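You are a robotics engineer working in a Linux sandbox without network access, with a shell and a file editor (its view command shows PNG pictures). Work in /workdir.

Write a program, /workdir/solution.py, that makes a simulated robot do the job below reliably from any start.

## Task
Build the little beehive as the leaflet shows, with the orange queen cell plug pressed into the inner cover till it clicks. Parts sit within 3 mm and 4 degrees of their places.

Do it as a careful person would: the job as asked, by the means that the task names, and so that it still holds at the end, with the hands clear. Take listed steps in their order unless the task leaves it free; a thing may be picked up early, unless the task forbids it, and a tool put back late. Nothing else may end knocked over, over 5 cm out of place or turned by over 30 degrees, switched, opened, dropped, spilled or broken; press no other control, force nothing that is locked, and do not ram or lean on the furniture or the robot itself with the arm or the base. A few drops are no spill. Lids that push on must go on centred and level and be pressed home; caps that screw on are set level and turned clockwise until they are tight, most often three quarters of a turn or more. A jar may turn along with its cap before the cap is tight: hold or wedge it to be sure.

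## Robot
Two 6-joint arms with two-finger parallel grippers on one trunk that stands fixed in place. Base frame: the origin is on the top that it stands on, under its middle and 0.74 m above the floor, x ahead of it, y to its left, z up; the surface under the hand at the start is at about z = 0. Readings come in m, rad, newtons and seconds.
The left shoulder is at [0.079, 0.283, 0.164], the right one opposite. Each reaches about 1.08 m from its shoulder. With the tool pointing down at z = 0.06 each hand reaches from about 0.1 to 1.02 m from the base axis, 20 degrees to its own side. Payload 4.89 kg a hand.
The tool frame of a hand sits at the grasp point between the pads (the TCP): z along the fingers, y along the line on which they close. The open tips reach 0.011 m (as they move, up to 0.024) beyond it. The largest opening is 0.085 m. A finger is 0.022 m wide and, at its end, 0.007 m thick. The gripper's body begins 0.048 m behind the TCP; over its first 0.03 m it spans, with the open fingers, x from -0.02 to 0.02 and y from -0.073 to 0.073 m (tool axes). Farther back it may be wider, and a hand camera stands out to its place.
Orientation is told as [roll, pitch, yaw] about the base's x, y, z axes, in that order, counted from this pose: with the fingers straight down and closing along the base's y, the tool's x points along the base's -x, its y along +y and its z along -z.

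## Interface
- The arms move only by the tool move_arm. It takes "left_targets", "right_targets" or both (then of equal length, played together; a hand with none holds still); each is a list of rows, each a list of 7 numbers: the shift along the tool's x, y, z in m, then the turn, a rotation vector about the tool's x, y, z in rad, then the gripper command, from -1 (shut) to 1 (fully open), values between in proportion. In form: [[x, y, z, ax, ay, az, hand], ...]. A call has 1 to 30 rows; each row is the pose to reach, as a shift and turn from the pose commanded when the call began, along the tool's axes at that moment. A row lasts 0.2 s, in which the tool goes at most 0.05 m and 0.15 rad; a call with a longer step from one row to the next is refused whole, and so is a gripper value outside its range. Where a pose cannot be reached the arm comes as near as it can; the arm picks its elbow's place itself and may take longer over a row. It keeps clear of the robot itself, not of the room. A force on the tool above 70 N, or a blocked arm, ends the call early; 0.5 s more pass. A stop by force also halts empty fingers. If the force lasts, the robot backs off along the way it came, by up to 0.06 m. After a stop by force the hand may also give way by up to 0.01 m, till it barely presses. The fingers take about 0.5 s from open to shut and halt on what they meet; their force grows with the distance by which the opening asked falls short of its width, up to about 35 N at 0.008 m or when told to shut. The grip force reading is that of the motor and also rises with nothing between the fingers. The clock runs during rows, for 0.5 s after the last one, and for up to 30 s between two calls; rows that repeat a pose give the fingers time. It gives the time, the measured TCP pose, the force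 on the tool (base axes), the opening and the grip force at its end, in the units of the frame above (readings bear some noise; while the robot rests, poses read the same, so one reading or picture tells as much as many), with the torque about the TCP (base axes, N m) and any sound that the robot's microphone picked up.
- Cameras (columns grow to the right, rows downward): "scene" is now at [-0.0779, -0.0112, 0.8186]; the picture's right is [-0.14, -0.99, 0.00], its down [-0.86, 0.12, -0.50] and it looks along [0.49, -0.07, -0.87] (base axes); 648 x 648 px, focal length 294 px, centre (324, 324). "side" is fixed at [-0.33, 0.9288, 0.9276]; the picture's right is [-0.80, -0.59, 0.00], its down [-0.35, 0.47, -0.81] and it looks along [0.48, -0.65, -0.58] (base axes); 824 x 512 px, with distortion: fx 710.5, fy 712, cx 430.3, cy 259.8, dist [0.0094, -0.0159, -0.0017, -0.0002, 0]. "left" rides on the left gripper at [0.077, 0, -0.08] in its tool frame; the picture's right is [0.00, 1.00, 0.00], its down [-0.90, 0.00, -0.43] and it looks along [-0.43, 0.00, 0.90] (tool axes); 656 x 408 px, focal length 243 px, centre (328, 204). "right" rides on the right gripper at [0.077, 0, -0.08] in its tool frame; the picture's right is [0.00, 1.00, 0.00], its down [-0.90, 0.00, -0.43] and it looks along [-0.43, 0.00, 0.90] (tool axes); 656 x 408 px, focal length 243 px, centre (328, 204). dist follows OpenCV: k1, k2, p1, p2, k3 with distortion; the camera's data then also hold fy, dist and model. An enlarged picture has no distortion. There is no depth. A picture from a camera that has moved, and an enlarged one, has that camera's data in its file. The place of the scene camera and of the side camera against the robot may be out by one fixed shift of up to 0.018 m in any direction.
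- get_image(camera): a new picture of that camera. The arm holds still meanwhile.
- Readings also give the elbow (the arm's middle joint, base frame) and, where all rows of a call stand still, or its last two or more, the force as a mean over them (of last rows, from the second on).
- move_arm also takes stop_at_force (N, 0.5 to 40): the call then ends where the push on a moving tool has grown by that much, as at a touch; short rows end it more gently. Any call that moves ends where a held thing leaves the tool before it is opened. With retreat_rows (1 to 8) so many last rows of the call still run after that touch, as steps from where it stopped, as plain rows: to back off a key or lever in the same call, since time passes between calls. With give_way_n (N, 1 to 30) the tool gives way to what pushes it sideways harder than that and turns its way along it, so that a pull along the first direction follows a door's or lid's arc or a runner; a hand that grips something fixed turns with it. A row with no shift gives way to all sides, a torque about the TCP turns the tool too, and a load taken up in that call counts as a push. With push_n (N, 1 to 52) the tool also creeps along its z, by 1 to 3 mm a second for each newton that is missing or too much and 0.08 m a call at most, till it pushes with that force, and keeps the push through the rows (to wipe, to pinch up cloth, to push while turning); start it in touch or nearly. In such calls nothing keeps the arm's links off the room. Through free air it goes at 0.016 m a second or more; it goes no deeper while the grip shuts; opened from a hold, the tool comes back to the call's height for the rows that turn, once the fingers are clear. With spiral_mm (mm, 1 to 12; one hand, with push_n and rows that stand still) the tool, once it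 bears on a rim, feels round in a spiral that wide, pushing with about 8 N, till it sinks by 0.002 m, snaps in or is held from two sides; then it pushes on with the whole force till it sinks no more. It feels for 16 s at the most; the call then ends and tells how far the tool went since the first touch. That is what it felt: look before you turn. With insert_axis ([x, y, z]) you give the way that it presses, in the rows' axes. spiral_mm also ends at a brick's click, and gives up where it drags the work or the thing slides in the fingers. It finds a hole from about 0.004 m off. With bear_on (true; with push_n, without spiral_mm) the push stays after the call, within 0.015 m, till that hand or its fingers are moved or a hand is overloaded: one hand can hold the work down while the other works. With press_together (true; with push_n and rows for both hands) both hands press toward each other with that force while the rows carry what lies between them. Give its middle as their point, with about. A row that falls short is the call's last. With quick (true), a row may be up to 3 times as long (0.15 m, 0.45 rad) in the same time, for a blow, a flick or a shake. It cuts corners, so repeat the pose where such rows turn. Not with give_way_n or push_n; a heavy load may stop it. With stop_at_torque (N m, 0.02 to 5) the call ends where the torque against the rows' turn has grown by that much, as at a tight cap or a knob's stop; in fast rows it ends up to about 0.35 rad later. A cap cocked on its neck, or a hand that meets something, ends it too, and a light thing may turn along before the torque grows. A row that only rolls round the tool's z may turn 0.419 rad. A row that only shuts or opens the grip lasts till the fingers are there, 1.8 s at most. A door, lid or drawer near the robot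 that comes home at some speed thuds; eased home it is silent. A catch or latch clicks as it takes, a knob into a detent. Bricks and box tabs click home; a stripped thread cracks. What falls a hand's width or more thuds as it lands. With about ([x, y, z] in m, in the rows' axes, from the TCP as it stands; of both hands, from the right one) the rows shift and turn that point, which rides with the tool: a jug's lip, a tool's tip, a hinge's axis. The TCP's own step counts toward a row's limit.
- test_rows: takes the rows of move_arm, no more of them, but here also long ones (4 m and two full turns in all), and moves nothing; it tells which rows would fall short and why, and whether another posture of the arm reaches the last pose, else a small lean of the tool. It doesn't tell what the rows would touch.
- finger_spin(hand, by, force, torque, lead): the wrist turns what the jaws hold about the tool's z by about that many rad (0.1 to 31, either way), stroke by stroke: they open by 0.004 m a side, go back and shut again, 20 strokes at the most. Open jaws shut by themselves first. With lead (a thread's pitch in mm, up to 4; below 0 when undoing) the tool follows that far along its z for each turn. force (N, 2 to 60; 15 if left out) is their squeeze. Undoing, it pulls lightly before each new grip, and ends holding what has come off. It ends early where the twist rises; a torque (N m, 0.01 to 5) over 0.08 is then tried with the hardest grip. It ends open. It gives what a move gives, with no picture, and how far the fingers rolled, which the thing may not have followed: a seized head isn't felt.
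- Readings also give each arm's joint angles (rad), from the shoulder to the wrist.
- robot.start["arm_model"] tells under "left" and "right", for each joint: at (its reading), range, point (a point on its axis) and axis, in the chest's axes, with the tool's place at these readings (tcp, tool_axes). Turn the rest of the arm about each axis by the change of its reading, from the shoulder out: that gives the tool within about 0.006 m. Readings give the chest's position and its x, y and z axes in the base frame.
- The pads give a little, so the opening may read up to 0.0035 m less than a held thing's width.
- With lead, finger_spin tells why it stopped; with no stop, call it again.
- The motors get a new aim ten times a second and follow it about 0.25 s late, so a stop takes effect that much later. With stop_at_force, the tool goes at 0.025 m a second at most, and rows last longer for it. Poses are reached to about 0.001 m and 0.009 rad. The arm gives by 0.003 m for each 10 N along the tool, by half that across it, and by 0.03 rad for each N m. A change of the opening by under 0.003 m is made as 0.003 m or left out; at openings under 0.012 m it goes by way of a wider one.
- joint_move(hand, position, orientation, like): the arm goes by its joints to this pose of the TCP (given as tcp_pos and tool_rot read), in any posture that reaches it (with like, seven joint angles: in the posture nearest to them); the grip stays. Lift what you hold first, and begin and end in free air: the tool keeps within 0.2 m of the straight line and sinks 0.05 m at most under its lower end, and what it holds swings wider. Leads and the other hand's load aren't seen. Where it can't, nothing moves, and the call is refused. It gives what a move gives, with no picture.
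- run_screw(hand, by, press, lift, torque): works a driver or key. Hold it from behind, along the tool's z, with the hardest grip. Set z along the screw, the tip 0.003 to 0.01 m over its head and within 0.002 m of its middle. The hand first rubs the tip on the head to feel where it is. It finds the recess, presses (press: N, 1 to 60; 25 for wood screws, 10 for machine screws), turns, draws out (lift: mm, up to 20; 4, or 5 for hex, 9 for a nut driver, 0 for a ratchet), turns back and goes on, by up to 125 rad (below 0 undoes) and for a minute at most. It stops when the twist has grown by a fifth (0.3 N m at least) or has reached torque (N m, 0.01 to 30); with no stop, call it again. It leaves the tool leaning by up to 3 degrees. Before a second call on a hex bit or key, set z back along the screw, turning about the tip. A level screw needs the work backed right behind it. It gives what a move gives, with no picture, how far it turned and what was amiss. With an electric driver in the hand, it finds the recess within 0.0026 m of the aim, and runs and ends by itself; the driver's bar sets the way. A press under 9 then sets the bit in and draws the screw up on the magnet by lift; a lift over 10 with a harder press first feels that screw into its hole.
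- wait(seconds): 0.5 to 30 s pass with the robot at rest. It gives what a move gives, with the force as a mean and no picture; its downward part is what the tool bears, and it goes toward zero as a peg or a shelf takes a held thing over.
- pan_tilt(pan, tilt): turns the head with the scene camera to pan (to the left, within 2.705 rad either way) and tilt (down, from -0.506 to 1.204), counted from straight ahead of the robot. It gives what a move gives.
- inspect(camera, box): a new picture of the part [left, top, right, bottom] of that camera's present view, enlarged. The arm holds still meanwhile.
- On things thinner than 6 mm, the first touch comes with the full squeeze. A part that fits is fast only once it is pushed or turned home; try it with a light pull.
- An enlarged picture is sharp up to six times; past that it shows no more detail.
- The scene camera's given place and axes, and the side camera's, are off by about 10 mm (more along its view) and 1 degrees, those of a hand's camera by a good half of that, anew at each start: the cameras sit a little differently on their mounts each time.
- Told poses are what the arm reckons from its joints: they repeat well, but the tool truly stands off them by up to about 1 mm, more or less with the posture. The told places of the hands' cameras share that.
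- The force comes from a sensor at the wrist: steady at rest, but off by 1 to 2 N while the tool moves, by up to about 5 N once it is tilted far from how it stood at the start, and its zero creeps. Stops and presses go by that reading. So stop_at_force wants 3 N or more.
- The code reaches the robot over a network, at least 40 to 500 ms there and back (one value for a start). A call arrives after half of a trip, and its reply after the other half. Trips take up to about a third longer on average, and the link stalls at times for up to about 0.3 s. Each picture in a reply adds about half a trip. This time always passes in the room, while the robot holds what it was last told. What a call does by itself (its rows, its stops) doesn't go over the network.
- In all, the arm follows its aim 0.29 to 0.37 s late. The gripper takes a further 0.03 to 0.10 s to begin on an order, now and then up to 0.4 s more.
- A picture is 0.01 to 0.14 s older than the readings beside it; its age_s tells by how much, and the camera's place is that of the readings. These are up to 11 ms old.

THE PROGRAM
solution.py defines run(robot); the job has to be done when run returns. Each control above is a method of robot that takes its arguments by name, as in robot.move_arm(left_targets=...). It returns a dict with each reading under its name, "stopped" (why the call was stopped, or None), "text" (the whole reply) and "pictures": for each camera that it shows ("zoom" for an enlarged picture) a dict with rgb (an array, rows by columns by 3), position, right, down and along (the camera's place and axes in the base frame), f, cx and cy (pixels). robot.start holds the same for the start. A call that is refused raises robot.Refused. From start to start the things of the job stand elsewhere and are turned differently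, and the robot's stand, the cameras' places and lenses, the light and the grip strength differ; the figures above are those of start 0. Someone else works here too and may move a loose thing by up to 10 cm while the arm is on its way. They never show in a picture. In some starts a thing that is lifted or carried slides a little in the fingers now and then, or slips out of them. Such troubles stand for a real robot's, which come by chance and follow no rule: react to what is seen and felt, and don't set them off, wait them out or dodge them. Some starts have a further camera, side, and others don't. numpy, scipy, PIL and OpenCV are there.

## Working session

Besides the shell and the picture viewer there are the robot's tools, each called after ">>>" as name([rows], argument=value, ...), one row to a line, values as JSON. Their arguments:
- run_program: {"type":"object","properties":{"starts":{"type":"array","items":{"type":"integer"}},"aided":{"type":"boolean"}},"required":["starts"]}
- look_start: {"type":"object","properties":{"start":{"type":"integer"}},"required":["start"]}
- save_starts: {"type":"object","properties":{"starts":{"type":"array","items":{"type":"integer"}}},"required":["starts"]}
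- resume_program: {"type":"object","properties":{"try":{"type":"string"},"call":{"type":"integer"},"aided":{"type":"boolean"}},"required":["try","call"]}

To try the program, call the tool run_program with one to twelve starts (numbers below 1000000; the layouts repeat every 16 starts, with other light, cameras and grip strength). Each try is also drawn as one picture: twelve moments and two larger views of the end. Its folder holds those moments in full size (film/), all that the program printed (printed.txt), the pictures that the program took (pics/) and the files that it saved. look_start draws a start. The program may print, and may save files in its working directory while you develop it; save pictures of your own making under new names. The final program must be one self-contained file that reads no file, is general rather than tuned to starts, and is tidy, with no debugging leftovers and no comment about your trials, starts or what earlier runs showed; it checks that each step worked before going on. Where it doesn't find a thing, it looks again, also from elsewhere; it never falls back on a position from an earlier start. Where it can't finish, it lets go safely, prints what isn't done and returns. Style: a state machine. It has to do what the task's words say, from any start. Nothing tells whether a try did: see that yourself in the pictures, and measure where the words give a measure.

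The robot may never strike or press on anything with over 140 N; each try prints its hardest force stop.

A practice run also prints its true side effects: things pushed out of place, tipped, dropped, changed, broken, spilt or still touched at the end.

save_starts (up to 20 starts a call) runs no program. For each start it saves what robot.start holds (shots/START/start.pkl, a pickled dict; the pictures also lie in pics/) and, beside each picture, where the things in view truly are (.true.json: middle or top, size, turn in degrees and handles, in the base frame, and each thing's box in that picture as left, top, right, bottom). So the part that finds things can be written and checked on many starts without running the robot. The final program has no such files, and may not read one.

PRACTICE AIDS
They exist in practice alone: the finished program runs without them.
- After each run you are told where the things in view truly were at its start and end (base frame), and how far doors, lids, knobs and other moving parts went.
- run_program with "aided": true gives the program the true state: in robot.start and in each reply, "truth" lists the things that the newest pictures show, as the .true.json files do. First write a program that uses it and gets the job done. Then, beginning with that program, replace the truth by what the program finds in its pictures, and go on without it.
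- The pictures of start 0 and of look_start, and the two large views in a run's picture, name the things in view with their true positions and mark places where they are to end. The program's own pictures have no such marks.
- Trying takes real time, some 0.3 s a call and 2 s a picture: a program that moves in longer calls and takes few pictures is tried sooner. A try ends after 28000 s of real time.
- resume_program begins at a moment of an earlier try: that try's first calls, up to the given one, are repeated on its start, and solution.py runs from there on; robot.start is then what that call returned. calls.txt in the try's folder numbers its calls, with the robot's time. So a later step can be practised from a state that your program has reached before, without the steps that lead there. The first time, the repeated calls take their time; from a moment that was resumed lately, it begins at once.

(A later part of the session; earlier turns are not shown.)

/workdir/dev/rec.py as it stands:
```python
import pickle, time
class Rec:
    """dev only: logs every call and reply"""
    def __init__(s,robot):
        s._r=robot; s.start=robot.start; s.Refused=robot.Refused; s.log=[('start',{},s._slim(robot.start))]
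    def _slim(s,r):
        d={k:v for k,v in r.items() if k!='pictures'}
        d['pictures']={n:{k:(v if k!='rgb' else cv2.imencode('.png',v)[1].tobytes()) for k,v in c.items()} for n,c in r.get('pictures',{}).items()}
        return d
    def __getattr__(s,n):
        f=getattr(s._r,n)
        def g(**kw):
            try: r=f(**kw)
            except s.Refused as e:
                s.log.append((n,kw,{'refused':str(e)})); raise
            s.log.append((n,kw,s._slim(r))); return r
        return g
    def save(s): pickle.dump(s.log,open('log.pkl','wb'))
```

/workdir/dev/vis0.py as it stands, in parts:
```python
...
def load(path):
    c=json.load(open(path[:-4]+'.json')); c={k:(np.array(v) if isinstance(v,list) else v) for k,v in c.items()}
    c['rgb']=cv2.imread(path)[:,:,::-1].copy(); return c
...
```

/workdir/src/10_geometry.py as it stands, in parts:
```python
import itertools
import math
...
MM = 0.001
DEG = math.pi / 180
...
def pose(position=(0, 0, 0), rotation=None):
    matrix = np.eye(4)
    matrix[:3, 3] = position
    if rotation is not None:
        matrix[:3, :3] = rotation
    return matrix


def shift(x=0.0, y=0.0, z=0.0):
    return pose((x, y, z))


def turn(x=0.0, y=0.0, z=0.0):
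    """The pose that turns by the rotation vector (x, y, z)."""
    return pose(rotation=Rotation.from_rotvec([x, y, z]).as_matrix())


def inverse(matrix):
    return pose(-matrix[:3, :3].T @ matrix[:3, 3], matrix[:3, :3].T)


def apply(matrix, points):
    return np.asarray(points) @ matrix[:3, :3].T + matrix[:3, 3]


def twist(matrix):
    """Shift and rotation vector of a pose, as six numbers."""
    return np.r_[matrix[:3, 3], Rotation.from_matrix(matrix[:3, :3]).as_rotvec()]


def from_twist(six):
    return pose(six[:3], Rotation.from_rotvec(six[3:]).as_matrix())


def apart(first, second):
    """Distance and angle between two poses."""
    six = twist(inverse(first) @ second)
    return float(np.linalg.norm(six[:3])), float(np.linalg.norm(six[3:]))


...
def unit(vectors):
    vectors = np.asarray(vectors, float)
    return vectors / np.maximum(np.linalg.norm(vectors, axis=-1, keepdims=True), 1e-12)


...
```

View /workdir/tmp/a.png

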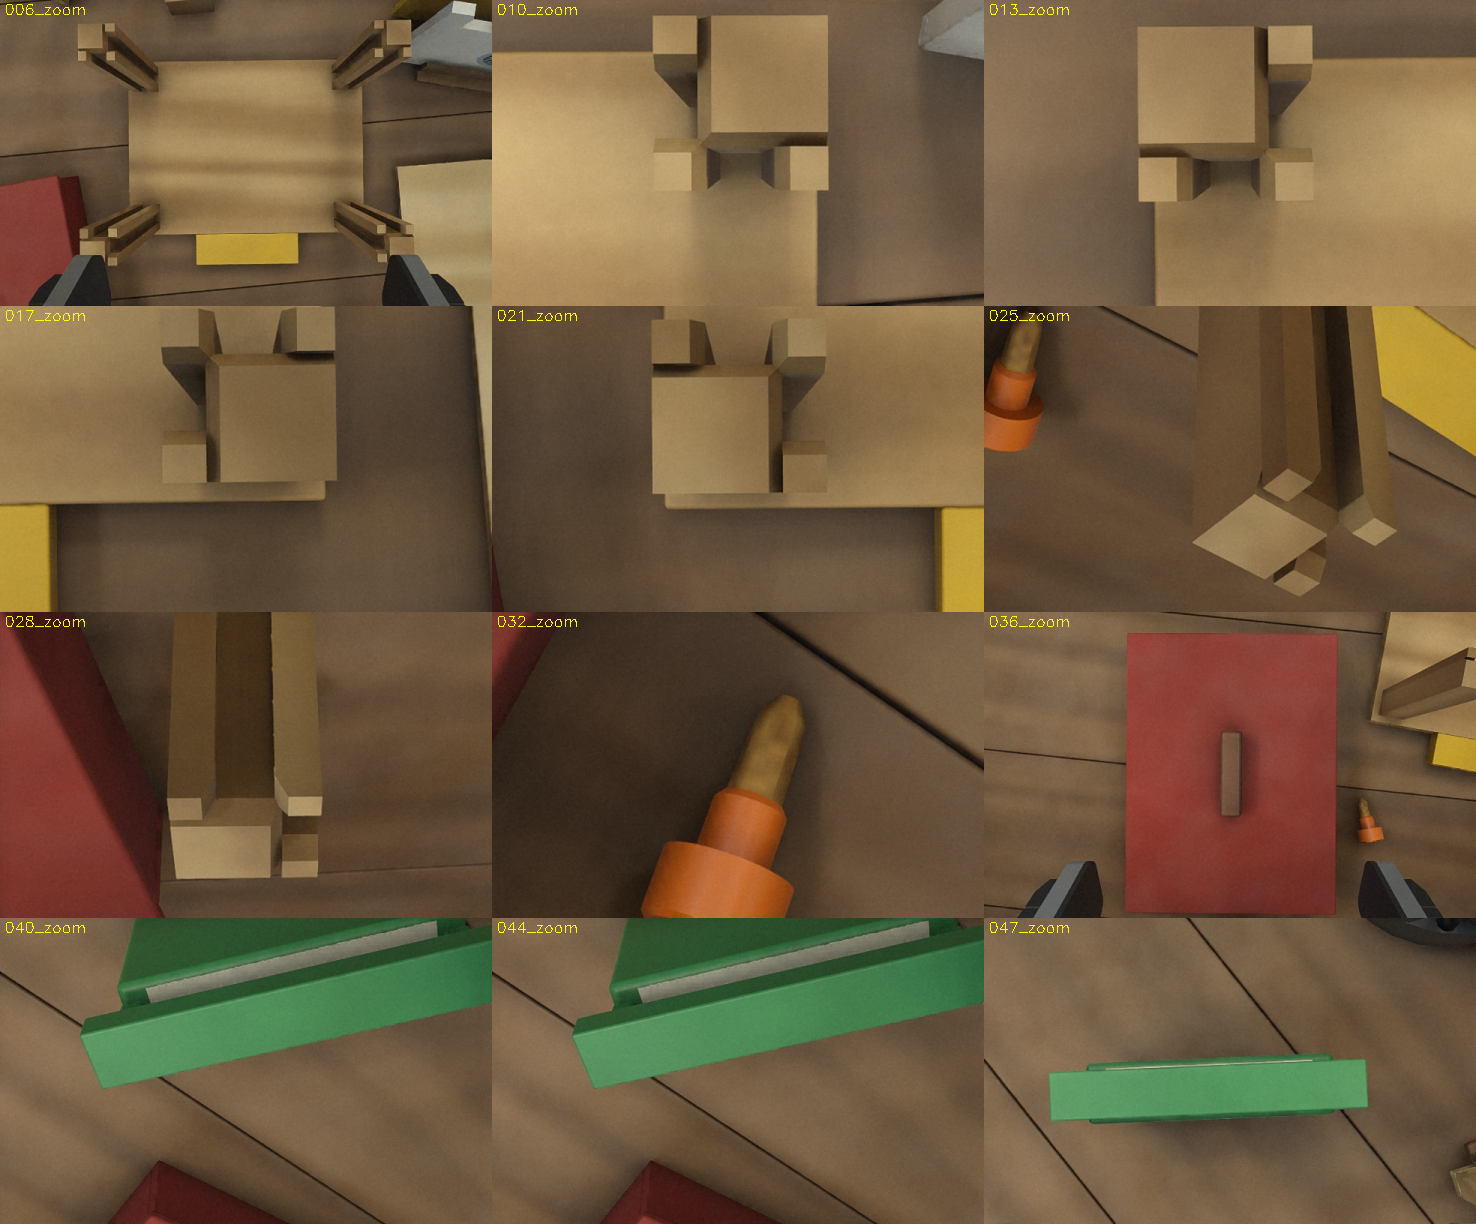

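View /workdir/tmp/b.png

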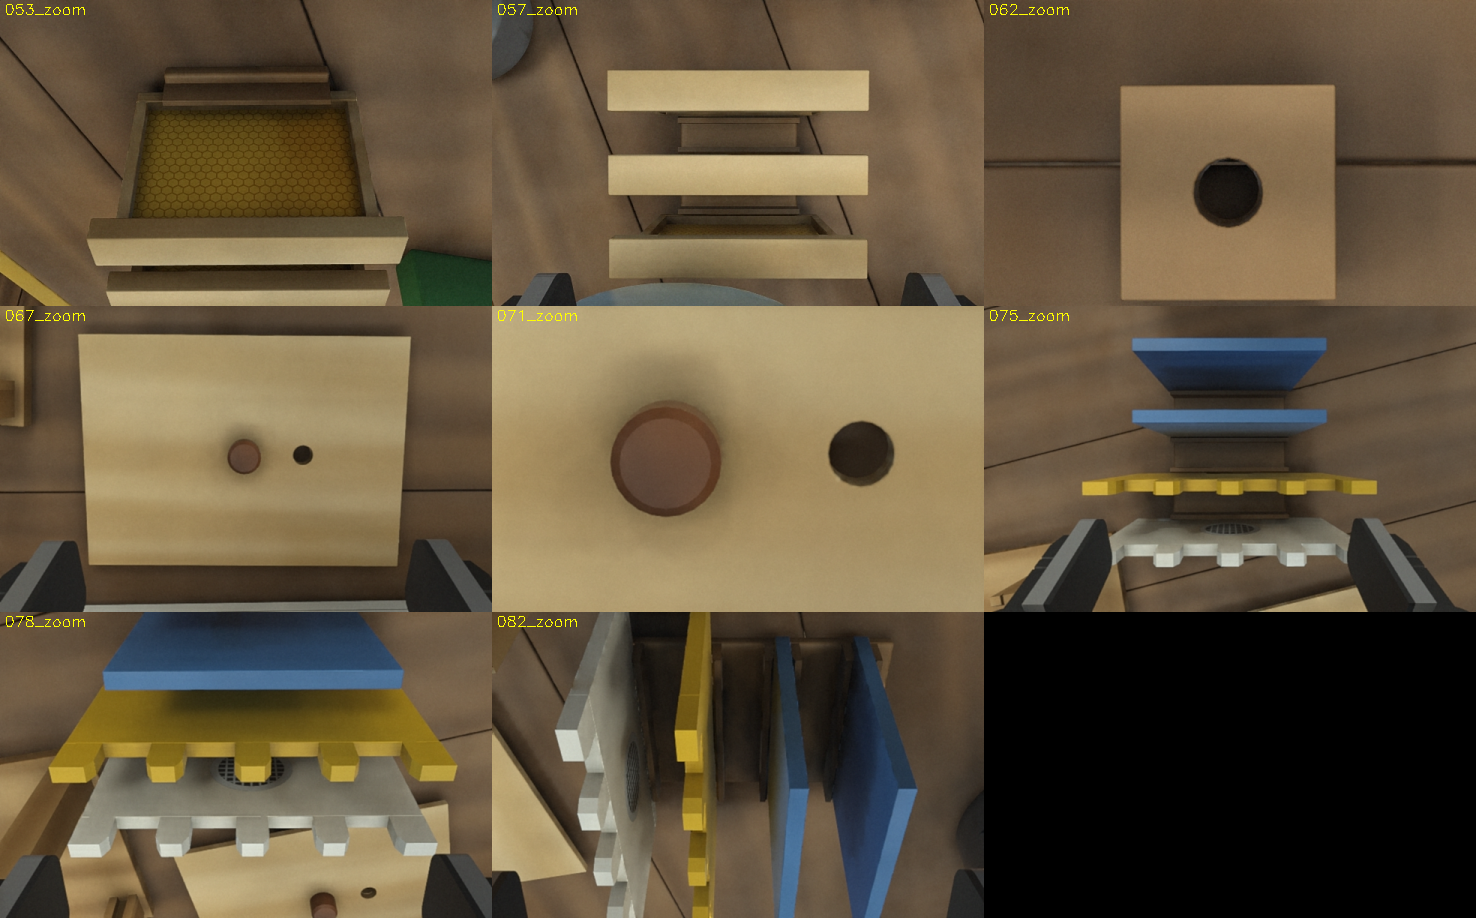

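```bash
cd /workdir && python3 - <<'E'
import pickle
for s in (0,1,5):
    d=pickle.load(open(f'shots/{s}/start.pkl','rb'))
    if s==0: print(d.keys()); print(d['arm_model']); print({k:v for k,v in d['pictures']['left'].items() if k!='rgb'})
    print(d['arm_model']['left']['tcp'],d['chest position'],d['chest axes'])
E
```

```text
dict_keys(['stopped', 'text', 'time_s', 'left_tcp_pos', 'left_tool_rot', 'left_contact_force', 'left_ft_torque', 'left_width', 'left_finger_force', 'left_joint angles', 'left_elbow', 'right_tcp_pos', 'right_tool_rot', 'right_contact_force', 'right_ft_torque', 'right_width', 'right_finger_force', 'right_joint angles', 'right_elbow', 'chest position', 'chest axes', 'head pan, tilt', 'pictures', 'arm_model'])
{'left': {'at': [-0.1391, -0.06528, 0.0, 1.60588, 1.54008, 1.57062, -0.1391], 'range': [[-2.96706, 2.96706], [-1.65806, 1.95477], [0.0, 0.0], [0.03491, 2.86234], [-1.15192, 4.76475], [-2.96706, 2.96706], [-3.05433, 3.05433]], 'point': [[0.06, 0.42, 0.0], [0.0791, 0.2833, 0.0], [0.0791, 0.2833, 0.0], [0.0335, 0.4092, 0.4241], [0.4216, 0.4636, 0.4359], [0.4392, 0.3378, 0.4359], [0.5382, 0.3516, 0.3359]], 'axis': [[0.0, 0.0, -1.0], [-0.1387, 0.9903, 0.0], [0.0, 0.0, 0.0], [-0.1387, 0.9903, 0.0], [0.1387, -0.9903, 0.0], [0.9903, 0.1387, -0.0005], [0.0005, 0.0002, 1.0]], 'slides': [False, False, False, False, False, False, False], 'tcp': [0.5381, 0.3516, 0.1939], 'tool_axes': [[-1.0, 0.0, 0.0005], [0.0, 1.0, -0.0002], [-0.0005, -0.0002, -1.0]]}, 'right': {'at': [0.2995, 0.13858, 0.0, 1.50378, 1.64218, 1.57045, 0.29845], 'range': [[-2.96706, 2.96706], [-1.65806, 1.95477], [0.0, 0.0], [0.03491, 2.86234], [-1.15192, 4.76475], [-2.96706, 2.96706], [-3.05433, 3.05433]], 'point': [[0.06, -0.42, 0.0], [0.0193, -0.2881, 0.0], [0.0193, -0.2881, 0.0], [0.1141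, -0.396, 0.421], [0.4876, -0.2806, 0.3929], [0.4502, -0.1593, 0.3929], [0.5457, -0.1297, 0.2929]], 'axis': [[0.0, 0.0, 1.0], [-0.2951, 0.9555, 0.0], [0.0, 0.0, 0.0], [-0.2951, 0.9555, 0.0], [0.2951, -0.9555, 0.0], [-0.9555, -0.2951, 0.0002], [-0.0003, 0.0003, -1.0]], 'slides': [False, False, False, False, False, False, False], 'tcp': [0.5457, -0.1297, 0.1509], 'tool_axes': [[-1.0, -0.001, 0.0003], [-0.001, 1.0, 0.0003], [-0.0003, 0.0003, -1.0]]}}
{'position': array([0.4606, 0.3506, 0.4385]), 'right': array([-2.e-04,  1.e+00, -1.e-04]), 'down': array([9.025e-01, 1.000e-04, 4.308e-01]), 'along': array([ 4.308e-01, -1.000e-04, -9.025e-01]), 'f': 243.4, 'cx': 328.0, 'cy': 204.0, 'age_s': 0.044}
[0.5381, 0.3516, 0.1939] [-0.0001, 0.0002, 0.1642] [[1.0, 0.0, 0.0], [0.0, 1.0, 0.0], [0.0, 0.0, 1.0]]
[0.437, 0.5653, 0.15] [-0.0002, 0.0, 0.1639] [[1.0, 0.0, 0.0], [0.0, 1.0, 0.0], [0.0, 0.0, 1.0]]
[0.488, 0.2768, 0.1849] [0.0, -0.0001, 0.164] [[1.0, 0.0, 0.0], [0.0, 1.0, 0.0], [0.0, 0.0, 1.0]]
```

```bash
cd /workdir && ls shots/1/pics && python3 - <<'E'
import cv2,glob,numpy as np
ims=[cv2.imread(glob.glob(f'shots/{s}/pics/*scene.png')[0]) for s in range(1,13)]
ims=[cv2.resize(i,(480,480),interpolation=cv2.INTER_AREA) for i in ims]
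cv2.imwrite('tmp/a.png',np.vstack([np.hstack(ims[k:k+4]) for k in (0,4,8)]))
E
```

```text
000_left.json
000_left.png
000_left.true.json
000_right.json
000_right.png
000_right.true.json
000_scene.json
000_scene.png
000_scene.true.json
000_side.json
000_side.png
000_side.true.json
```

View /workdir/tmp/a.png

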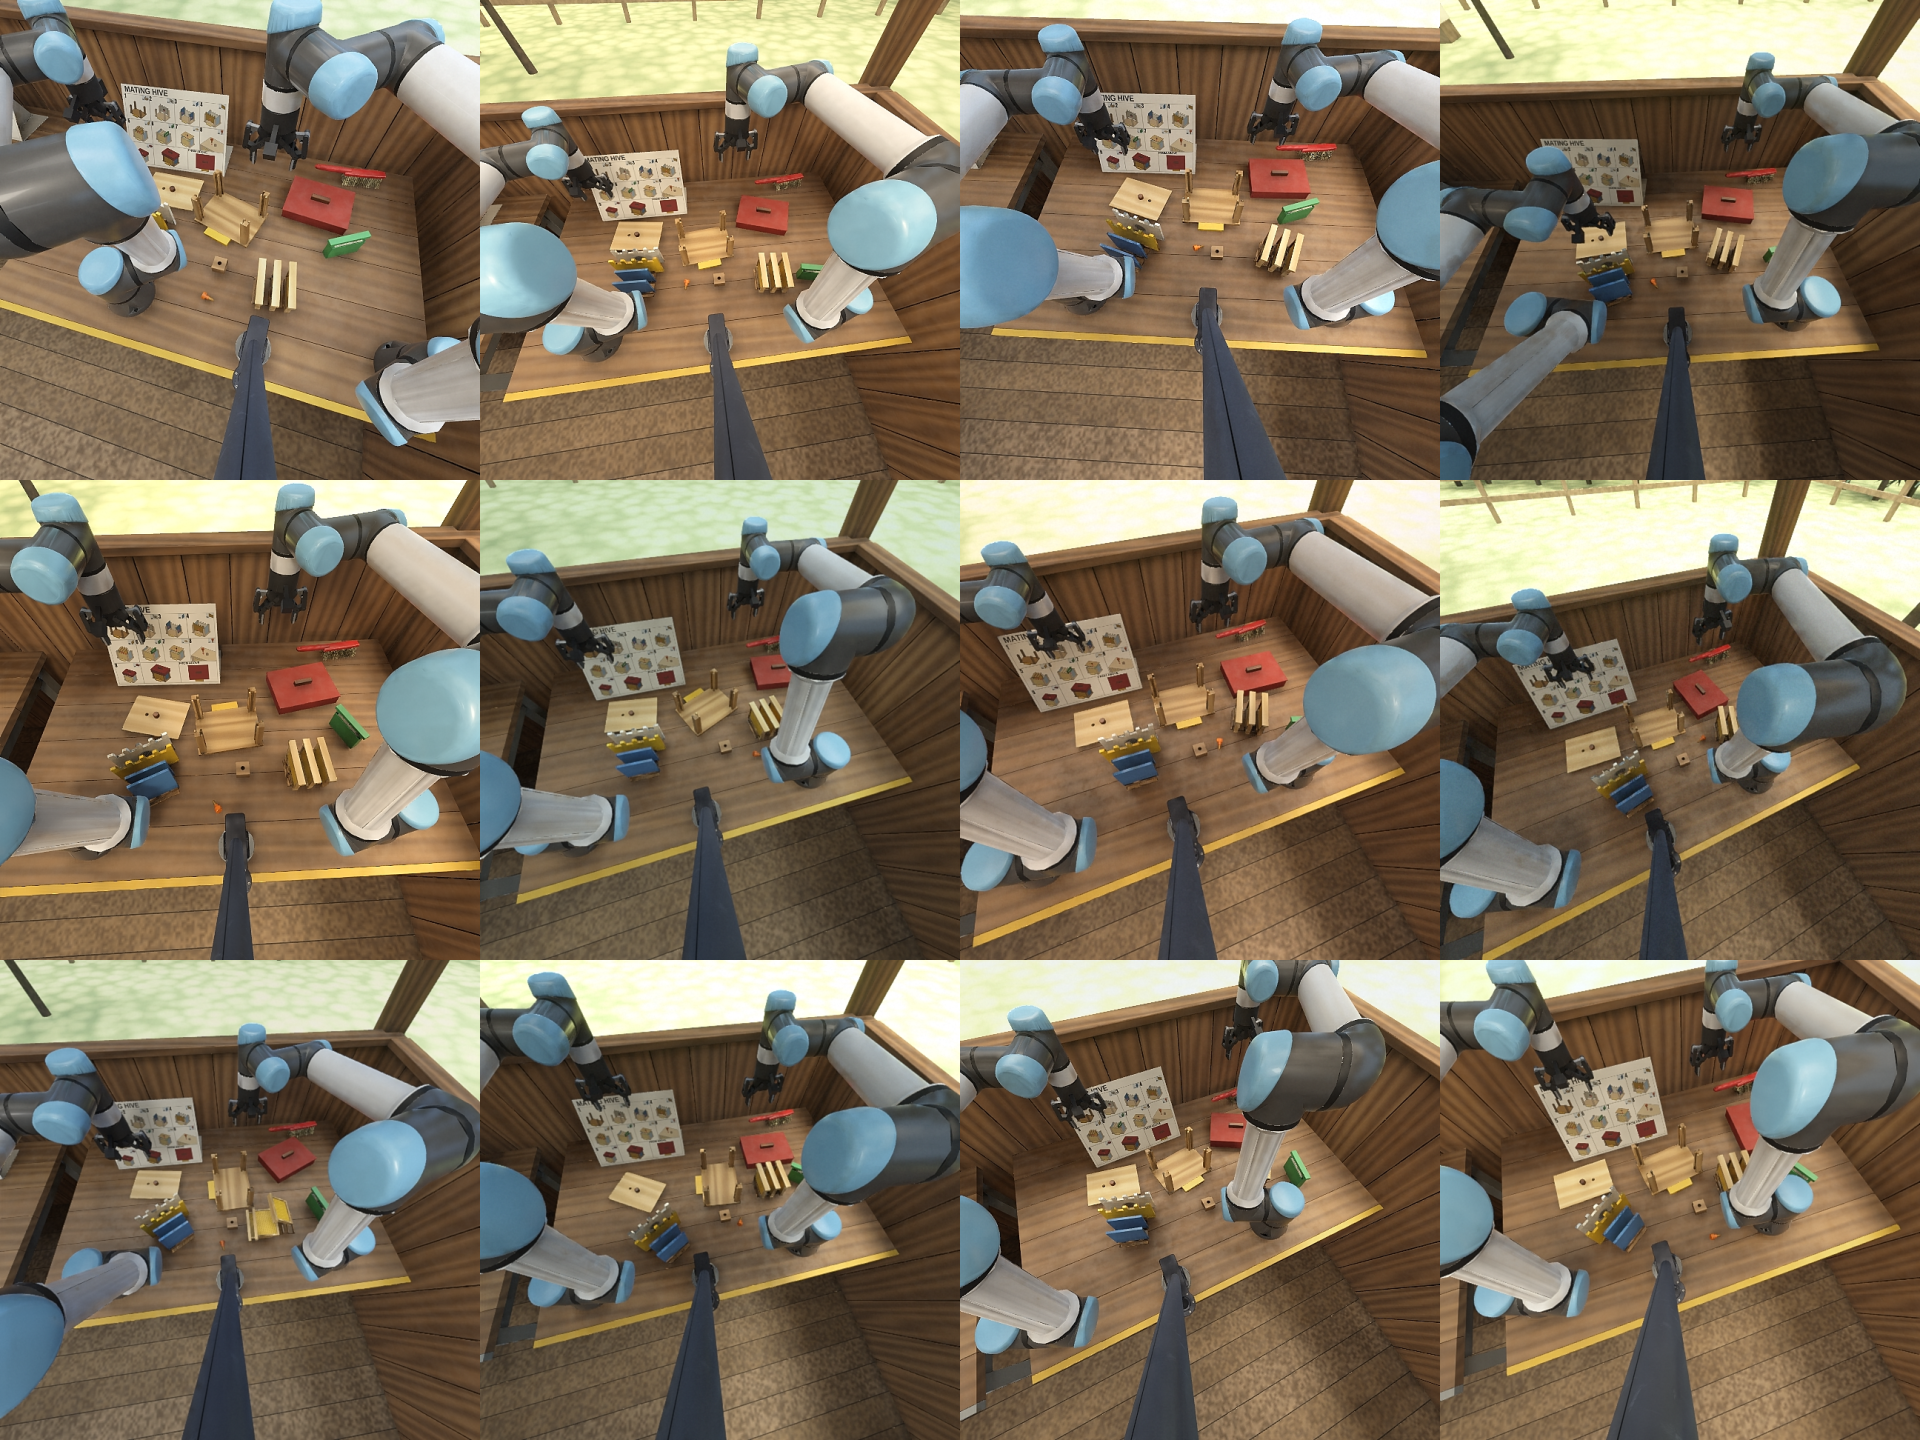

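```bash
cd /workdir && cat > tmp/bev.py <<'E'
import cv2,pickle,numpy as np,sys
out=[]
for s in map(int,sys.argv[1:]):
    c=pickle.load(open(f'shots/{s}/start.pkl','rb'))['pictures']['scene']
    xs=np.arange(1.0,-0.3,-0.003); ys=np.arange(1.0,-1.0,-0.003)
    X,Y=np.meshgrid(xs,ys,indexing='ij'); P=np.stack([X,Y,0*X],-1)-c['position']
    z=P@c['along']; u=c['cx']+c['f']*(P@c['right'])/z; v=c['cy']+c['f']*(P@c['down'])/z
    im=cv2.remap(c['rgb'][:,:,::-1],u.astype('f4'),v.astype('f4'),1)
    for x in np.arange(-0.2,1.0,0.2):
        r=int((1-x)/0.003); im[r,::4]=(0,255,0); cv2.putText(im,'%.1f'%x,(0,r),0,0.35,(0,255,255))
    for y in np.arange(-0.8,1,0.2):
        q=int((1-y)/0.003); im[::4,q]=(0,255,0); cv2.putText(im,'%.1f'%y,(q,10),0,0.35,(0,255,255))
    cv2.putText(im,str(s),(20,420),0,0.8,(255,255,255)); out.append(im)
cv2.imwrite('tmp/a.png',np.vstack([np.hstack(out[k:k+3]) for k in range(0,len(out),3)]))
E
python3 tmp/bev.py 1 2 3 6 7 11 && python3 - <<'E'
import json,glob
for s in range(16):
    T={}
    for f in glob.glob(f'/workdir/shots/{s}/pics/*.true.json'):
        j=json.load(open(f)); j=j.get('things',j) if isinstance(j,dict) else j
        for t in j: T[t['name']]=t
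    print(s,*[f"{n.split()[-1]} {T[n]['centre'][:2]} {T[n]['yaw']:.0f};" for n in ('beehive leaflet','cell block','hive roof','fondant feeder','queen cell plug') if n in T])
E
```

```text
0 leaflet [0.708, 0.29] -89; block [0.226, -0.03] -90; roof [0.528, -0.237] -174; feeder [0.264, -0.376] -128; plug [0.559, -0.102] -126;
1 leaflet [0.707, 0.495] -85; block [0.226, 0.17] -90; roof [0.567, -0.122] 84; feeder [0.395, -0.224] 29; plug [0.111, 0.175] -99;
2 leaflet [0.701, 0.299] -90; roof [0.536, -0.285] -109; feeder [0.197, -0.42] 167; plug [0.223, 0.108] 127;
3 leaflet [0.702, 0.285] -89; roof [0.586, -0.287] -89; feeder [0.401, -0.334] 20; plug [0.251, 0.038] -68;
4 leaflet [0.71, 0.346] -94; block [0.226, -0.03] -90; roof [0.569, -0.273] -101; feeder [0.285, -0.445] -167; plug [0.189, 0.083] -149;
5 leaflet [0.706, 0.251] -91; roof [0.554, -0.281] -79; feeder [0.349, -0.402] -64; plug [0.117, 0.059] 30;
6 leaflet [0.703, 0.175] -91; roof [0.553, -0.491] -97; feeder [0.314, -0.519] 61; plug [0.165, -0.252] -110;
7 leaflet [0.693, 0.216] -92; block [0.226, -0.13] -90; roof [0.49, -0.468] 87; feeder [0.178, -0.535] -18; plug [0.229, -0.209] 157;
8 leaflet [0.713, 0.114] -89; roof [0.522, -0.401] 8; feeder [0.128, -0.563] -106; plug [0.288, -0.294] 103;
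9 leaflet [0.687, 0.3] -90; block [0.226, -0.03] -90; roof [0.548, -0.346] -64; feeder [0.253, -0.416] 106; plug [0.136, 0.018] -174;
10 leaflet [0.717, 0.199] -92; roof [0.54, -0.424] 87; feeder [0.333, -0.533] -42; plug [0.192, -0.192] -26;
11 leaflet [0.709, -0.053] -87; roof [0.529, -0.518] -118; feeder [0.2, -0.634] -101; plug [0.243, -0.321] 92;
12 leaflet [0.648, 0.039] -89; roof [0.449, -0.538] 177; feeder [0.175, -0.566] 115; plug [0.053, -0.199] -95;
13 leaflet [0.656, 0.279] -90; block [0.176, -0.03] -90; roof [0.438, -0.272] -78; feeder [0.247, -0.437] -166; plug [0.15, -0.301] -110;
14 leaflet [0.721, 0.271] -91; block [0.226, -0.03] -90; roof [0.549, -0.323] -109; feeder [0.279, -0.493] -12; plug [0.149, -0.2] -173;
15 leaflet [0.725, 0.162] -90; roof [0.533, -0.494] -176; feeder [0.204, -0.57] 61; plug [0.119, -0.201] -101;
```

View /workdir/tmp/a.png

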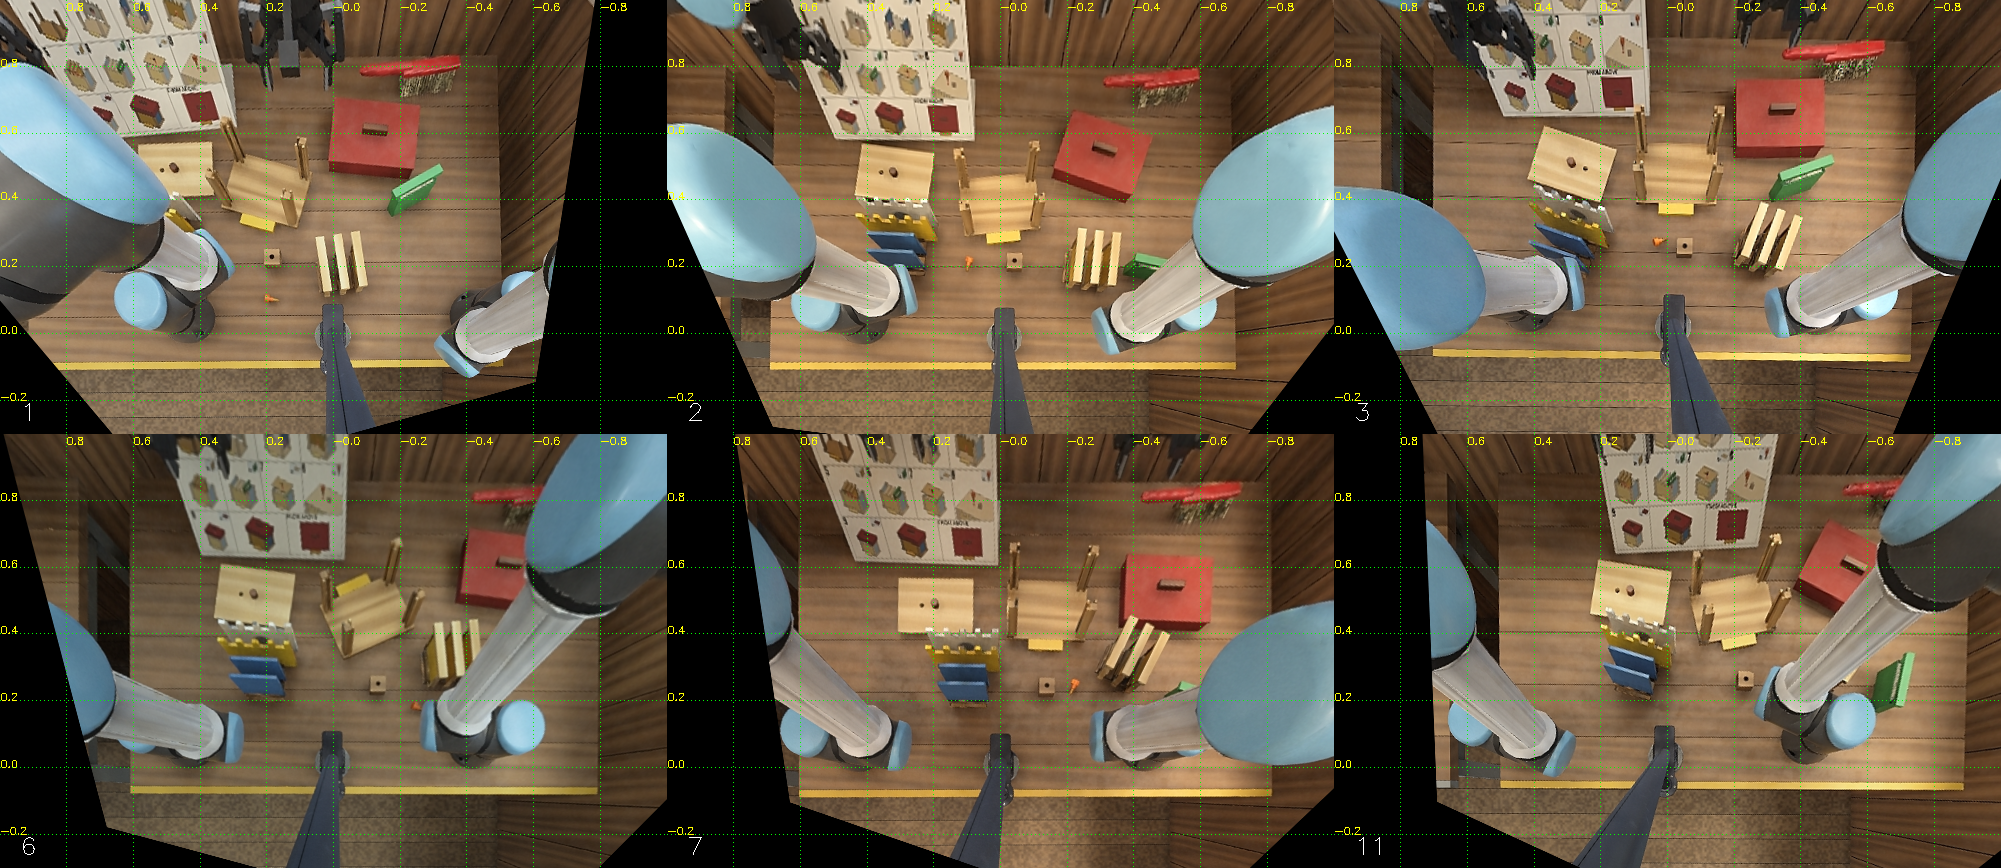

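```bash
cd /workdir && cat > src/30_body.py <<'E'


# ---------------------------------------------------------------- the robot's body
# Joint vectors leave out the arm's dummy third joint. Functions take whole batches of them.

SIDES = {'left': 1, 'right': -1}
OTHER = {'left': 'right', 'right': 'left'}
BASE_X, BASE_Y, SHOULDER_Z = 0.06, 0.42, 0.164
UPPER_ARM, FOREARM, WRIST_ASIDE, WRIST_AHEAD, TOOL_LENGTH = 0.425, 0.392, 0.134, 0.1, 0.242
JOINT_LOW = np.array([-2.2, -1.55, 0.3, -1.05, 0.35, -2.93])
JOINT_HIGH = np.array([1.5, 1.85, 2.7, 4.65, 2.79, 2.93])
JOINT_LEVER = np.array([0.6, 0.6, 0.45, 0.3, 0.3, 0.12])
WIDEST, PAD_LENGTH = 0.085, 0.0375
FINGERS_DOWN = pose(rotation=np.diag([-1.0, 1.0, -1.0]))
CAMERA = pose((0.077, 0, -0.08), np.array([[0, -0.9026, -0.4304], [1, 0, 0], [0, -0.4304, 0.9026]]))


def turns(axis, angles):
    """Poses that turn about one coordinate axis."""
    i, j = (axis + 1) % 3, (axis + 2) % 3
    matrices = np.tile(np.eye(4), (len(angles), 1, 1))
    matrices[:, i, i] = matrices[:, j, j] = np.cos(angles)
    matrices[:, j, i] = np.sin(angles)
    matrices[:, i, j] = -np.sin(angles)
    return matrices


def links(hand, joints):
    """The poses of an arm's six links; the last is the tool's."""
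    side, q = SIDES[hand], np.atleast_2d(joints).T
    shoulder = shift(BASE_X, side * BASE_Y, SHOULDER_Z) @ turns(2, -side * q[0])
    upper = shoulder @ turns(1, q[1])
    fore = upper @ shift(z=UPPER_ARM) @ turns(1, q[2])
    wrist = fore @ shift(z=FOREARM) @ turns(1, -q[3])
    flange = wrist @ shift(WRIST_AHEAD, -side * WRIST_ASIDE) @ turns(0, side * (q[4] - math.pi / 2))
    return shoulder, upper, fore, wrist, flange, flange @ turns(2, side * q[5]) @ shift(z=-TOOL_LENGTH) @ FINGERS_DOWN


def joints_for(hand, tools):
    """The elbow-up joints for tool poses; NaN where there are none."""
    side, tools = SIDES[hand], np.reshape(tools, (-1, 4, 4))
    x, y, z = (tools[:, :3, 3] - TOOL_LENGTH * tools[:, :3, 2] - (BASE_X, side * BASE_Y, SHOULDER_Z)).T
    with np.errstate(invalid='ignore'):
        ahead = np.sqrt(x * x + y * y - WRIST_ASIDE ** 2)
        pan = np.arctan2(y, x) + side * np.arctan2(WRIST_ASIDE, ahead)
        rest = turns(2, -pan) @ tools @ FINGERS_DOWN
        pitch = np.arctan2(rest[:, 0, 2], rest[:, 2, 2])
        roll, spin = -np.arcsin(rest[:, 1, 2]), np.arctan2(rest[:, 1, 0], rest[:, 1, 1])
        ahead, z = ahead - WRIST_AHEAD * np.cos(pitch), z + WRIST_AHEAD * np.sin(pitch)
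        elbow = np.arccos((ahead ** 2 + z ** 2 - UPPER_ARM ** 2 - FOREARM ** 2) / (2 * UPPER_ARM * FOREARM))
        lift = np.arctan2(ahead, z) - np.arctan2(FOREARM * np.sin(elbow), UPPER_ARM + FOREARM * np.cos(elbow))
        joints = np.c_[-side * pan, lift, elbow, lift + elbow - pitch, math.pi / 2 + side * roll, side * spin]
        joints[~((joints >= JOINT_LOW) & (joints <= JOINT_HIGH)).all(axis=1)] = np.nan
    return joints


def tip_of(opening):
    """How far the fingertips reach beyond the TCP."""
    return math.sqrt(0.0575 ** 2 - (opening / 2 - 0.0055) ** 2) - 0.033


def rod(start, end, radius, spacing=0.8):
    """Balls (x, y, z, radius) in a row."""
    count = math.ceil(np.linalg.norm(np.subtract(end, start)) / (spacing * radius)) + 1
    return np.c_[np.linspace(start, end, count), np.full(count, radius)]


@functools.cache
def arm_balls(hand):
    """Balls that wrap each link but the tool, in that link's frame."""
    y = -SIDES[hand]
    return (np.vstack([rod((0, 0, -0.13), (0, 0, 0.02), 0.068), rod((0, 0.04 * y, 0), (0, 0.16 * y, 0), 0.064, 0.4)]),
            rod((0, 0.138 * y, 0.08), (0, 0.138 * y, 0.42), 0.058),
            np.vstack([rod((0, 0.01 * y, 0), (0, 0.15 * y, 0), 0.068), rod((0, 0.007 * y, 0.06), (0, 0.007 * y, 0.36), 0.048)]),
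            np.vstack([rod((0, -0.015 * y, 0), (0, 0.1 * y, 0), 0.048), rod((-0.015, 0.134 * y, 0), (0.07, 0.134 * y, 0), 0.048)]),
            rod((0, 0, 0.02), (0, 0, -0.09), 0.048))


@functools.cache
def hand_balls(opening_mm):
    """Balls that wrap the gripper and its camera, in the tool's frame."""
    half, tip = opening_mm * MM / 2, tip_of(opening_mm * MM)
    knuckle, joint = (0.056 + 0.15 * half, -0.064 - 0.5 * half), (half + 0.0255, tip - 0.051)
    balls = [rod((0, 0, -0.125), (0, 0, -0.098), 0.044), rod((0.04, 0, -0.095), (0.08, 0, -0.09), 0.024)]
    for y in (-1, 1):
        for x in np.linspace(-0.0075, 0.0075, 3):
            balls.append(rod((x, y * (half + 0.0037), tip - 0.0032), (x, y * (half + 0.0037), tip - 0.034), 0.0037, 1.8))
        for x in (-0.007, 0.007):
            balls.append(rod((x, y * (half + 0.008), tip - 0.032), (x, y * joint[0], joint[1]), 0.007, 1.5))
            balls.append(rod((x, y * joint[0], joint[1] - 0.01), (x, y * knuckle[0], knuckle[1]), 0.009, 1.6))
        for x in (-0.012, 0.012):
            balls.append(rod((x, y * (half + 0.0075), tip - 0.046), (x, y * 0.0132, -0.065), 0.008, 1.8))
    return np.vstack(balls)


def balls_at(frames, balls):
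    """Balls carried by a batch of poses, as an array of batch x ball x (x, y, z, radius)."""
    placed = np.empty((len(frames), len(balls), 4))
    placed[..., :3] = balls[:, :3] @ frames[:, :3, :3].transpose(0, 2, 1) + frames[:, None, :3, 3]
    placed[..., 3] = balls[:, 3]
    return placed


def body_balls(hand, joints, opening):
    """One array of balls for each link of an arm."""
    return [balls_at(frames, balls) for frames, balls
            in zip(links(hand, joints), arm_balls(hand) + (hand_balls(round(opening / MM)),))]


def gap_between(first, second):
    """The least gap between two sets of balls, for each member of a batch."""
    squares = ((first[..., :3] ** 2).sum(axis=-1)[..., None] + (second[..., :3] ** 2).sum(axis=-1)[..., None, :]
               - 2 * first[..., :3] @ np.swapaxes(second[..., :3], -1, -2))
    return (np.sqrt(np.maximum(squares, 0)) - first[..., 3, None] - second[..., None, :, 3]).min(axis=(-1, -2))
E
sed -i 's/^import itertools/import functools\nimport itertools/' src/10_geometry.py
cat > tmp/t1.py <<'E'
import pickle
for f in ('10_geometry','30_body'): exec(open(f'src/{f}.py').read())
np.set_printoptions(precision=4,suppress=True,linewidth=200)
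L=pickle.load(open('runs/007_start3/log.pkl','rb'))
E=[]
for i,(n,kw,r) in enumerate(L):
    if 'left_tcp_pos' in r:
        for h in SIDES:
            T=pose(r[h+'_tcp_pos'],Rotation.from_euler('xyz',r[h+'_tool_rot']).as_matrix())@FINGERS_DOWN
            q=np.delete(r[h+'_joint angles'],2)
            E.append(np.r_[twist(inverse(T)@links(h,q)[-1][0]),joints_for(h,T)[0]-q])
E=np.array(E); print(np.nanmean(E,0),np.nanmax(abs(E),0),np.isnan(E).any(1).sum(),len(E))
print([len(b) for b in arm_balls('left')],len(hand_balls(40)))
for i,(n,kw,r) in enumerate(L):
    if 'leant' in r.get('text','') or 'out of reach' in r.get('text',''):
        print(i,r['right_joint angles'],r['left_joint angles'],[l for l in r['text'].split('\n') if 'leant' in l or 'reach' in l],[(t['centre'],t['yaw'],t['tilt']) for t in r['truth'] if t['name']=='wax frame'])
E
python3 tmp/t1.py | cut -c1-520
```

```text
[ 0.0001 -0.      0.0001  0.0001  0.0004  0.0003 -0.0002 -0.0001 -0.      0.0003 -0.0001  0.0002] [0.0007 0.0007 0.001  0.003  0.003  0.002  0.0033 0.0022 0.0021 0.0033 0.0022 0.0039] 0 212
[10, 9, 13, 8, 4] 94
32 [-0.124, -0.332, 0.0, 1.709, 1.375, 1.571, -0.124] [-0.124, -1.082, 0.0, 2.363, 1.279, 1.571, 1.138] ["left hand out of reach, approached as far as the arm can: row 2 (row 2: the arm would meet the robot's body; short by 0.013 m and 0.0 rad)"] [([0.239, -0.201, 0.058], -110.0, 0), ([0.223, -0.245, 0.058], -110.0, 0), ([0.213, -0.289, 0.058], -110.0, 0)]
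34 [-0.124, -0.332, 0.0, 1.709, 1.375, 1.571, -0.124] [-0.124, -1.084, 0.0, 2.367, 1.281, 1.571, 1.136] ["left hand out of reach, approached as far as the arm can: row 1 (row 1: the arm would meet the robot's body; short by 0.037 m and 0.0 rad)"] [([0.239, -0.201, 0.058], -110.0, 0), ([0.223, -0.245, 0.058], -110.0, 0), ([0.213, -0.289, 0.058], -110.0, 0)]
82 [-0.026, -0.93, 0.0, 2.604, 1.676, 1.569, 0.321] [-0.119, -0.332, 0.0, 1.703, 1.372, 1.576, -0.119] ["right hand out of reach, approached as far as the arm can: row 1 (row 1: the arm would meet the robot's body; short by 0.007 m and 0.0 rad)"] [([0.44, 0.055, 0.076], -90.0, 0), ([0.44, 0.015, 0.076], -90.0, 0), ([0.213, -0.289, 0.058], -110.0, 0)]
85 [-0.133, -0.511, 0.0, 2.037, 1.522, 1.567, 0.888] [-0.12, -0.333, 0.0, 1.703, 1.372, 1.576, -0.119] ['the right upper arm leant on something, up to 70 N'] [([0.44, 0.055, 0.076], -90.0, 0), ([0.44, 0.015, 0.076], -90.0, 0), ([0.214, -0.289, 0.058], -110.0, 0)]
86 [-0.14, -0.286, 0.0, 2.346, 2.051, 1.576, 1.077] [-0.12, -0.333, 0.0, 1.703, 1.372, 1.576, -0.119] ['the right upper arm leant on something, up to 52 N'] [([0.44, 0.055, 0.076], -90.0, 0), ([0.44, 0.015, 0.076], -90.0, 0), ([0.215, -0.289, 0.058], -110.0, 0)]
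88 [-0.147, -0.215, 0.0, 2.423, 2.21, 1.566, 1.079] [-0.119, -0.333, 0.0, 1.703, 1.372, 1.576, -0.119] ['the right upper arm leant on something, up to 13 N'] [([0.44, 0.055, 0.076], -90.0, 0), ([0.44, 0.015, 0.076], -90.0, 0), ([0.215, -0.289, 0.058], -110.0, 0)]
```

```bash
cd /workdir && cat > dev/kit.py <<'E'
# dev helper: plain joint-space mover on top of the final kinematics
np.set_printoptions(precision=4,suppress=True,linewidth=200)
def tool(p,yaw=0,pitch=0,roll=0): return shift(*p)@turn(z=yaw)@turn(y=pitch)@turn(x=roll)@FINGERS_DOWN
def aim(eye,target,down):
    z=unit(np.subtract(target,eye)); x=unit(np.cross(down,z)); return pose(eye,np.c_[x,np.cross(z,x),z])@inverse(CAMERA)
class Bot:
    def __init__(s,robot):
        s.r=robot; s.last=dict(robot.start); s.w={'left':.085,'right':.085}; s.C={h:s.T(h) for h in SIDES}; s.truth=robot.start.get('truth',[])
    def T(s,h): return pose(s.last[h+'_tcp_pos'],Rotation.from_euler('xyz',s.last[h+'_tool_rot']).as_matrix())@FINGERS_DOWN
    def q(s,h): return np.delete(s.last[h+'_joint angles'],2)
    def rows(s,h,Ts): return [[float(x) for x in twist(inverse(s.C[h])@T)]+[s.w[h]/0.0425-1] for T in Ts]
    def run(s,h,Ts,**kw):
        while len(Ts):
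            part=Ts[:18]; Ts=Ts[18:]
            r=s.r.move_arm(**{h+'_targets':s.rows(h,part)},**kw); s.last.update(r); s.truth=r.get('truth',s.truth)
            s.C[h]=part[-1]
            if r['stopped'] or 'out of reach' in r['text'] or 'push_n' in kw:
                s.C[h]=s.T(h)
                if 'out of reach' in r['text']: print('SHORT',[l for l in r['text'].split('\n') if 'reach' in l][0][-110:])
                break
        return r
    def line(s,h,T,w=None,step=0.04,**kw):
        if w is not None: s.w[h]=w
        d=twist(inverse(s.C[h])@T); n=max(1,math.ceil(np.linalg.norm(d[:3])/step),math.ceil(np.linalg.norm(d[3:])/0.13))
        return s.run(h,[s.C[h]@from_twist(d*i/n) for i in range(1,n+1)],**kw)
    def joints(s,h,q,w=None):
        if w is not None: s.w[h]=w
        q0=joints_for(h,s.C[h])[0]
        if np.isnan(q0).any(): q0=s.q(h)
        n=1
        while True:
            Ts=links(h,np.linspace(q0,q,n+1))[-1]; a=np.array([apart(x,y) for x,y in zip(Ts,Ts[1:])]).max(0)
            if a[0]<0.042 and a[1]<0.135: break
            n+=1
        return s.run(h,list(Ts[1:]))
    def go(s,h,T,w=None):
        q=joints_for(h,T)[0]
        if np.isnan(q).any(): print('NO IK',h,twist(T)); return None
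        return s.joints(h,q,w)
    def grip(s,h,w): return s.line(h,s.C[h],w)
    def look(s,cam,box=None):
        r=s.r.get_image(camera=cam) if box is None else s.r.inspect(camera=cam,box=[int(x) for x in box])
        s.truth=r.get('truth',[]); return r
    def zoom(s,cam,P,size):
        if cam=='scene': c=s.r.start['pictures']['scene']; V=pose(c['position'],np.c_[c['right'],c['down'],c['along']]); asp=1
        else: c=s.r.start['pictures'][cam]; V=s.T(cam)@CAMERA; asp=656/408
        d=apply(inverse(V),P); u=c['cx']+c['f']*d[0]/d[2]; v=c['cy']+c['f']*d[1]/d[2]; w=c['f']*size/d[2]/2
        if w>c['cy']: return s.look(cam)
        u=np.clip(u,w*asp,2*c['cx']-w*asp); v=np.clip(v,w,2*c['cy']-w)
        return s.look(cam,[u-w*asp,v-w,u+w*asp,v+w])
    def find(s,name,near=None):
        L=[t for t in s.truth if t['name']==name]
        if near is not None: L.sort(key=lambda t:np.linalg.norm(np.array(t['centre'])-near))
        return L[0] if L else None
def run(robot):
    r=Rec(robot)
    try: main(r)
    finally: r.save()
E
cat > dev/probe1.py <<'E'
def main(robot):
    b=Bot(robot); rng=np.random.default_rng(1)
    rest=np.array([0.1,-0.4,1.6,1.2,math.pi/2,0])
    for h in SIDES: b.joints(h,rest)
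    # self collision probes: straight rows toward the own base, toward the mast, toward the other hand
    def probe(h,T0,d,n=30):
        Ts=[T0]+[shift(*(d*i))@T0 for i in range(1,n)]
        try: r=robot.test_rows(**{h+'_targets':b.rows(h,Ts)})
        except robot.Refused as e: print('REF',e); return
        robot.log[-1][2]['probe']=(h,np.array(Ts),{k:b.q(k) for k in SIDES},dict(b.w))
        return r
    b.look('scene')
    r=probe('right',tool([0.38,-0.29,0.11]),np.array([-0.006,0,0])); print({k:v for k,v in r.items() if k not in('truth','probe')})
    for w in(0.085,0.035):
        b.grip('right',w)
        for k in range(22):
            pan=rng.uniform(-0.3,0.8); base=shift(0.06,-0.42)@turn(z=pan)
            T=base@tool([0.36,0.134+rng.uniform(-0.12,0.05)*(k%2),rng.uniform(0.03,0.3)],rng.uniform(-2.5,2.5),rng.uniform(0,0.7)*(k%3>0),rng.uniform(-0.4,0.4)*(k%2))
            probe('right',T,base[:3,0]*-0.009)
    for k in range(10):
        a=rng.uniform(-1.2,0.3); d=np.array([math.cos(a),math.sin(a),0])
        probe('right',tool(d*0.3+[0,0,rng.uniform(0.03,0.3)],rng.uniform(-1,2.5)),-d*0.009)
    for k in range(6):
        TL=tool([0.42,0.03,0.33],rng.uniform(-2.5,2.5)*(k>0),0,0); TL=shift(0.42,0.03,0.33)@turn(x=-rng.uniform(0.5,1.1))@shift(-0.42,-0.03,-0.33)@TL
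        if b.go('left',TL,0.012) is None: continue
        for j in range(6):
            TR=shift(0.42,0.03,0.33)@turn(x=rng.uniform(0.4,1.1))@tool([0,0,0.22],rng.uniform(-2.5,2.5))
            probe('right',TR,TR[:3,2]*0.007)
    b.joints('left',rest); b.joints('right',rest)
    # housing contact
    b.look('scene')
    for h,name in(('right','wax frame'),('right','fondant feeder'),('left','blue side board')):
        for lift in(-0.9,-0.45,0.0,0.4):
            q=np.array([0.3,lift,1.2-lift*0.7,0,math.pi/2,0]); q[3]=q[1]+q[2]
            b.joints(h,q); t=b.find(name,[0.06,SIDES[h]*0.42,0])
            if t is None: continue
            c0=np.array(t['centre']); hit=False
            while q[0]>-0.6 and not hit:
                ball=body_balls(h,q,0.08)[0][0][4:]; M=shift(*c0)@turn(z=t['yaw']*DEG); loc=np.abs(apply(inverse(M),ball[:,:3]))-np.array(t['size'])/2
                far=np.linalg.norm(np.maximum(loc,0),axis=1).min()
                q[0]-=max(0.01,(far-0.095)/0.2); r=b.joints(h,q); t2=b.find(name,c0)
                hit='leant' in r['text'] or np.abs(np.array(t2['centre'])-c0).max()>0.0011 or r['stopped']
            print(h,name,b.q(h)[:2],hit,round(far,4),t['centre'],t['yaw'],t2['centre'],t2['tilt'],'leant' in r['text'])
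            q[0]=0.3; b.joints(h,q)
        b.joints(h,rest)
E
cat src/10_geometry.py src/30_body.py dev/rec.py dev/kit.py dev/probe1.py > solution.py
```

```text
(no output)
```

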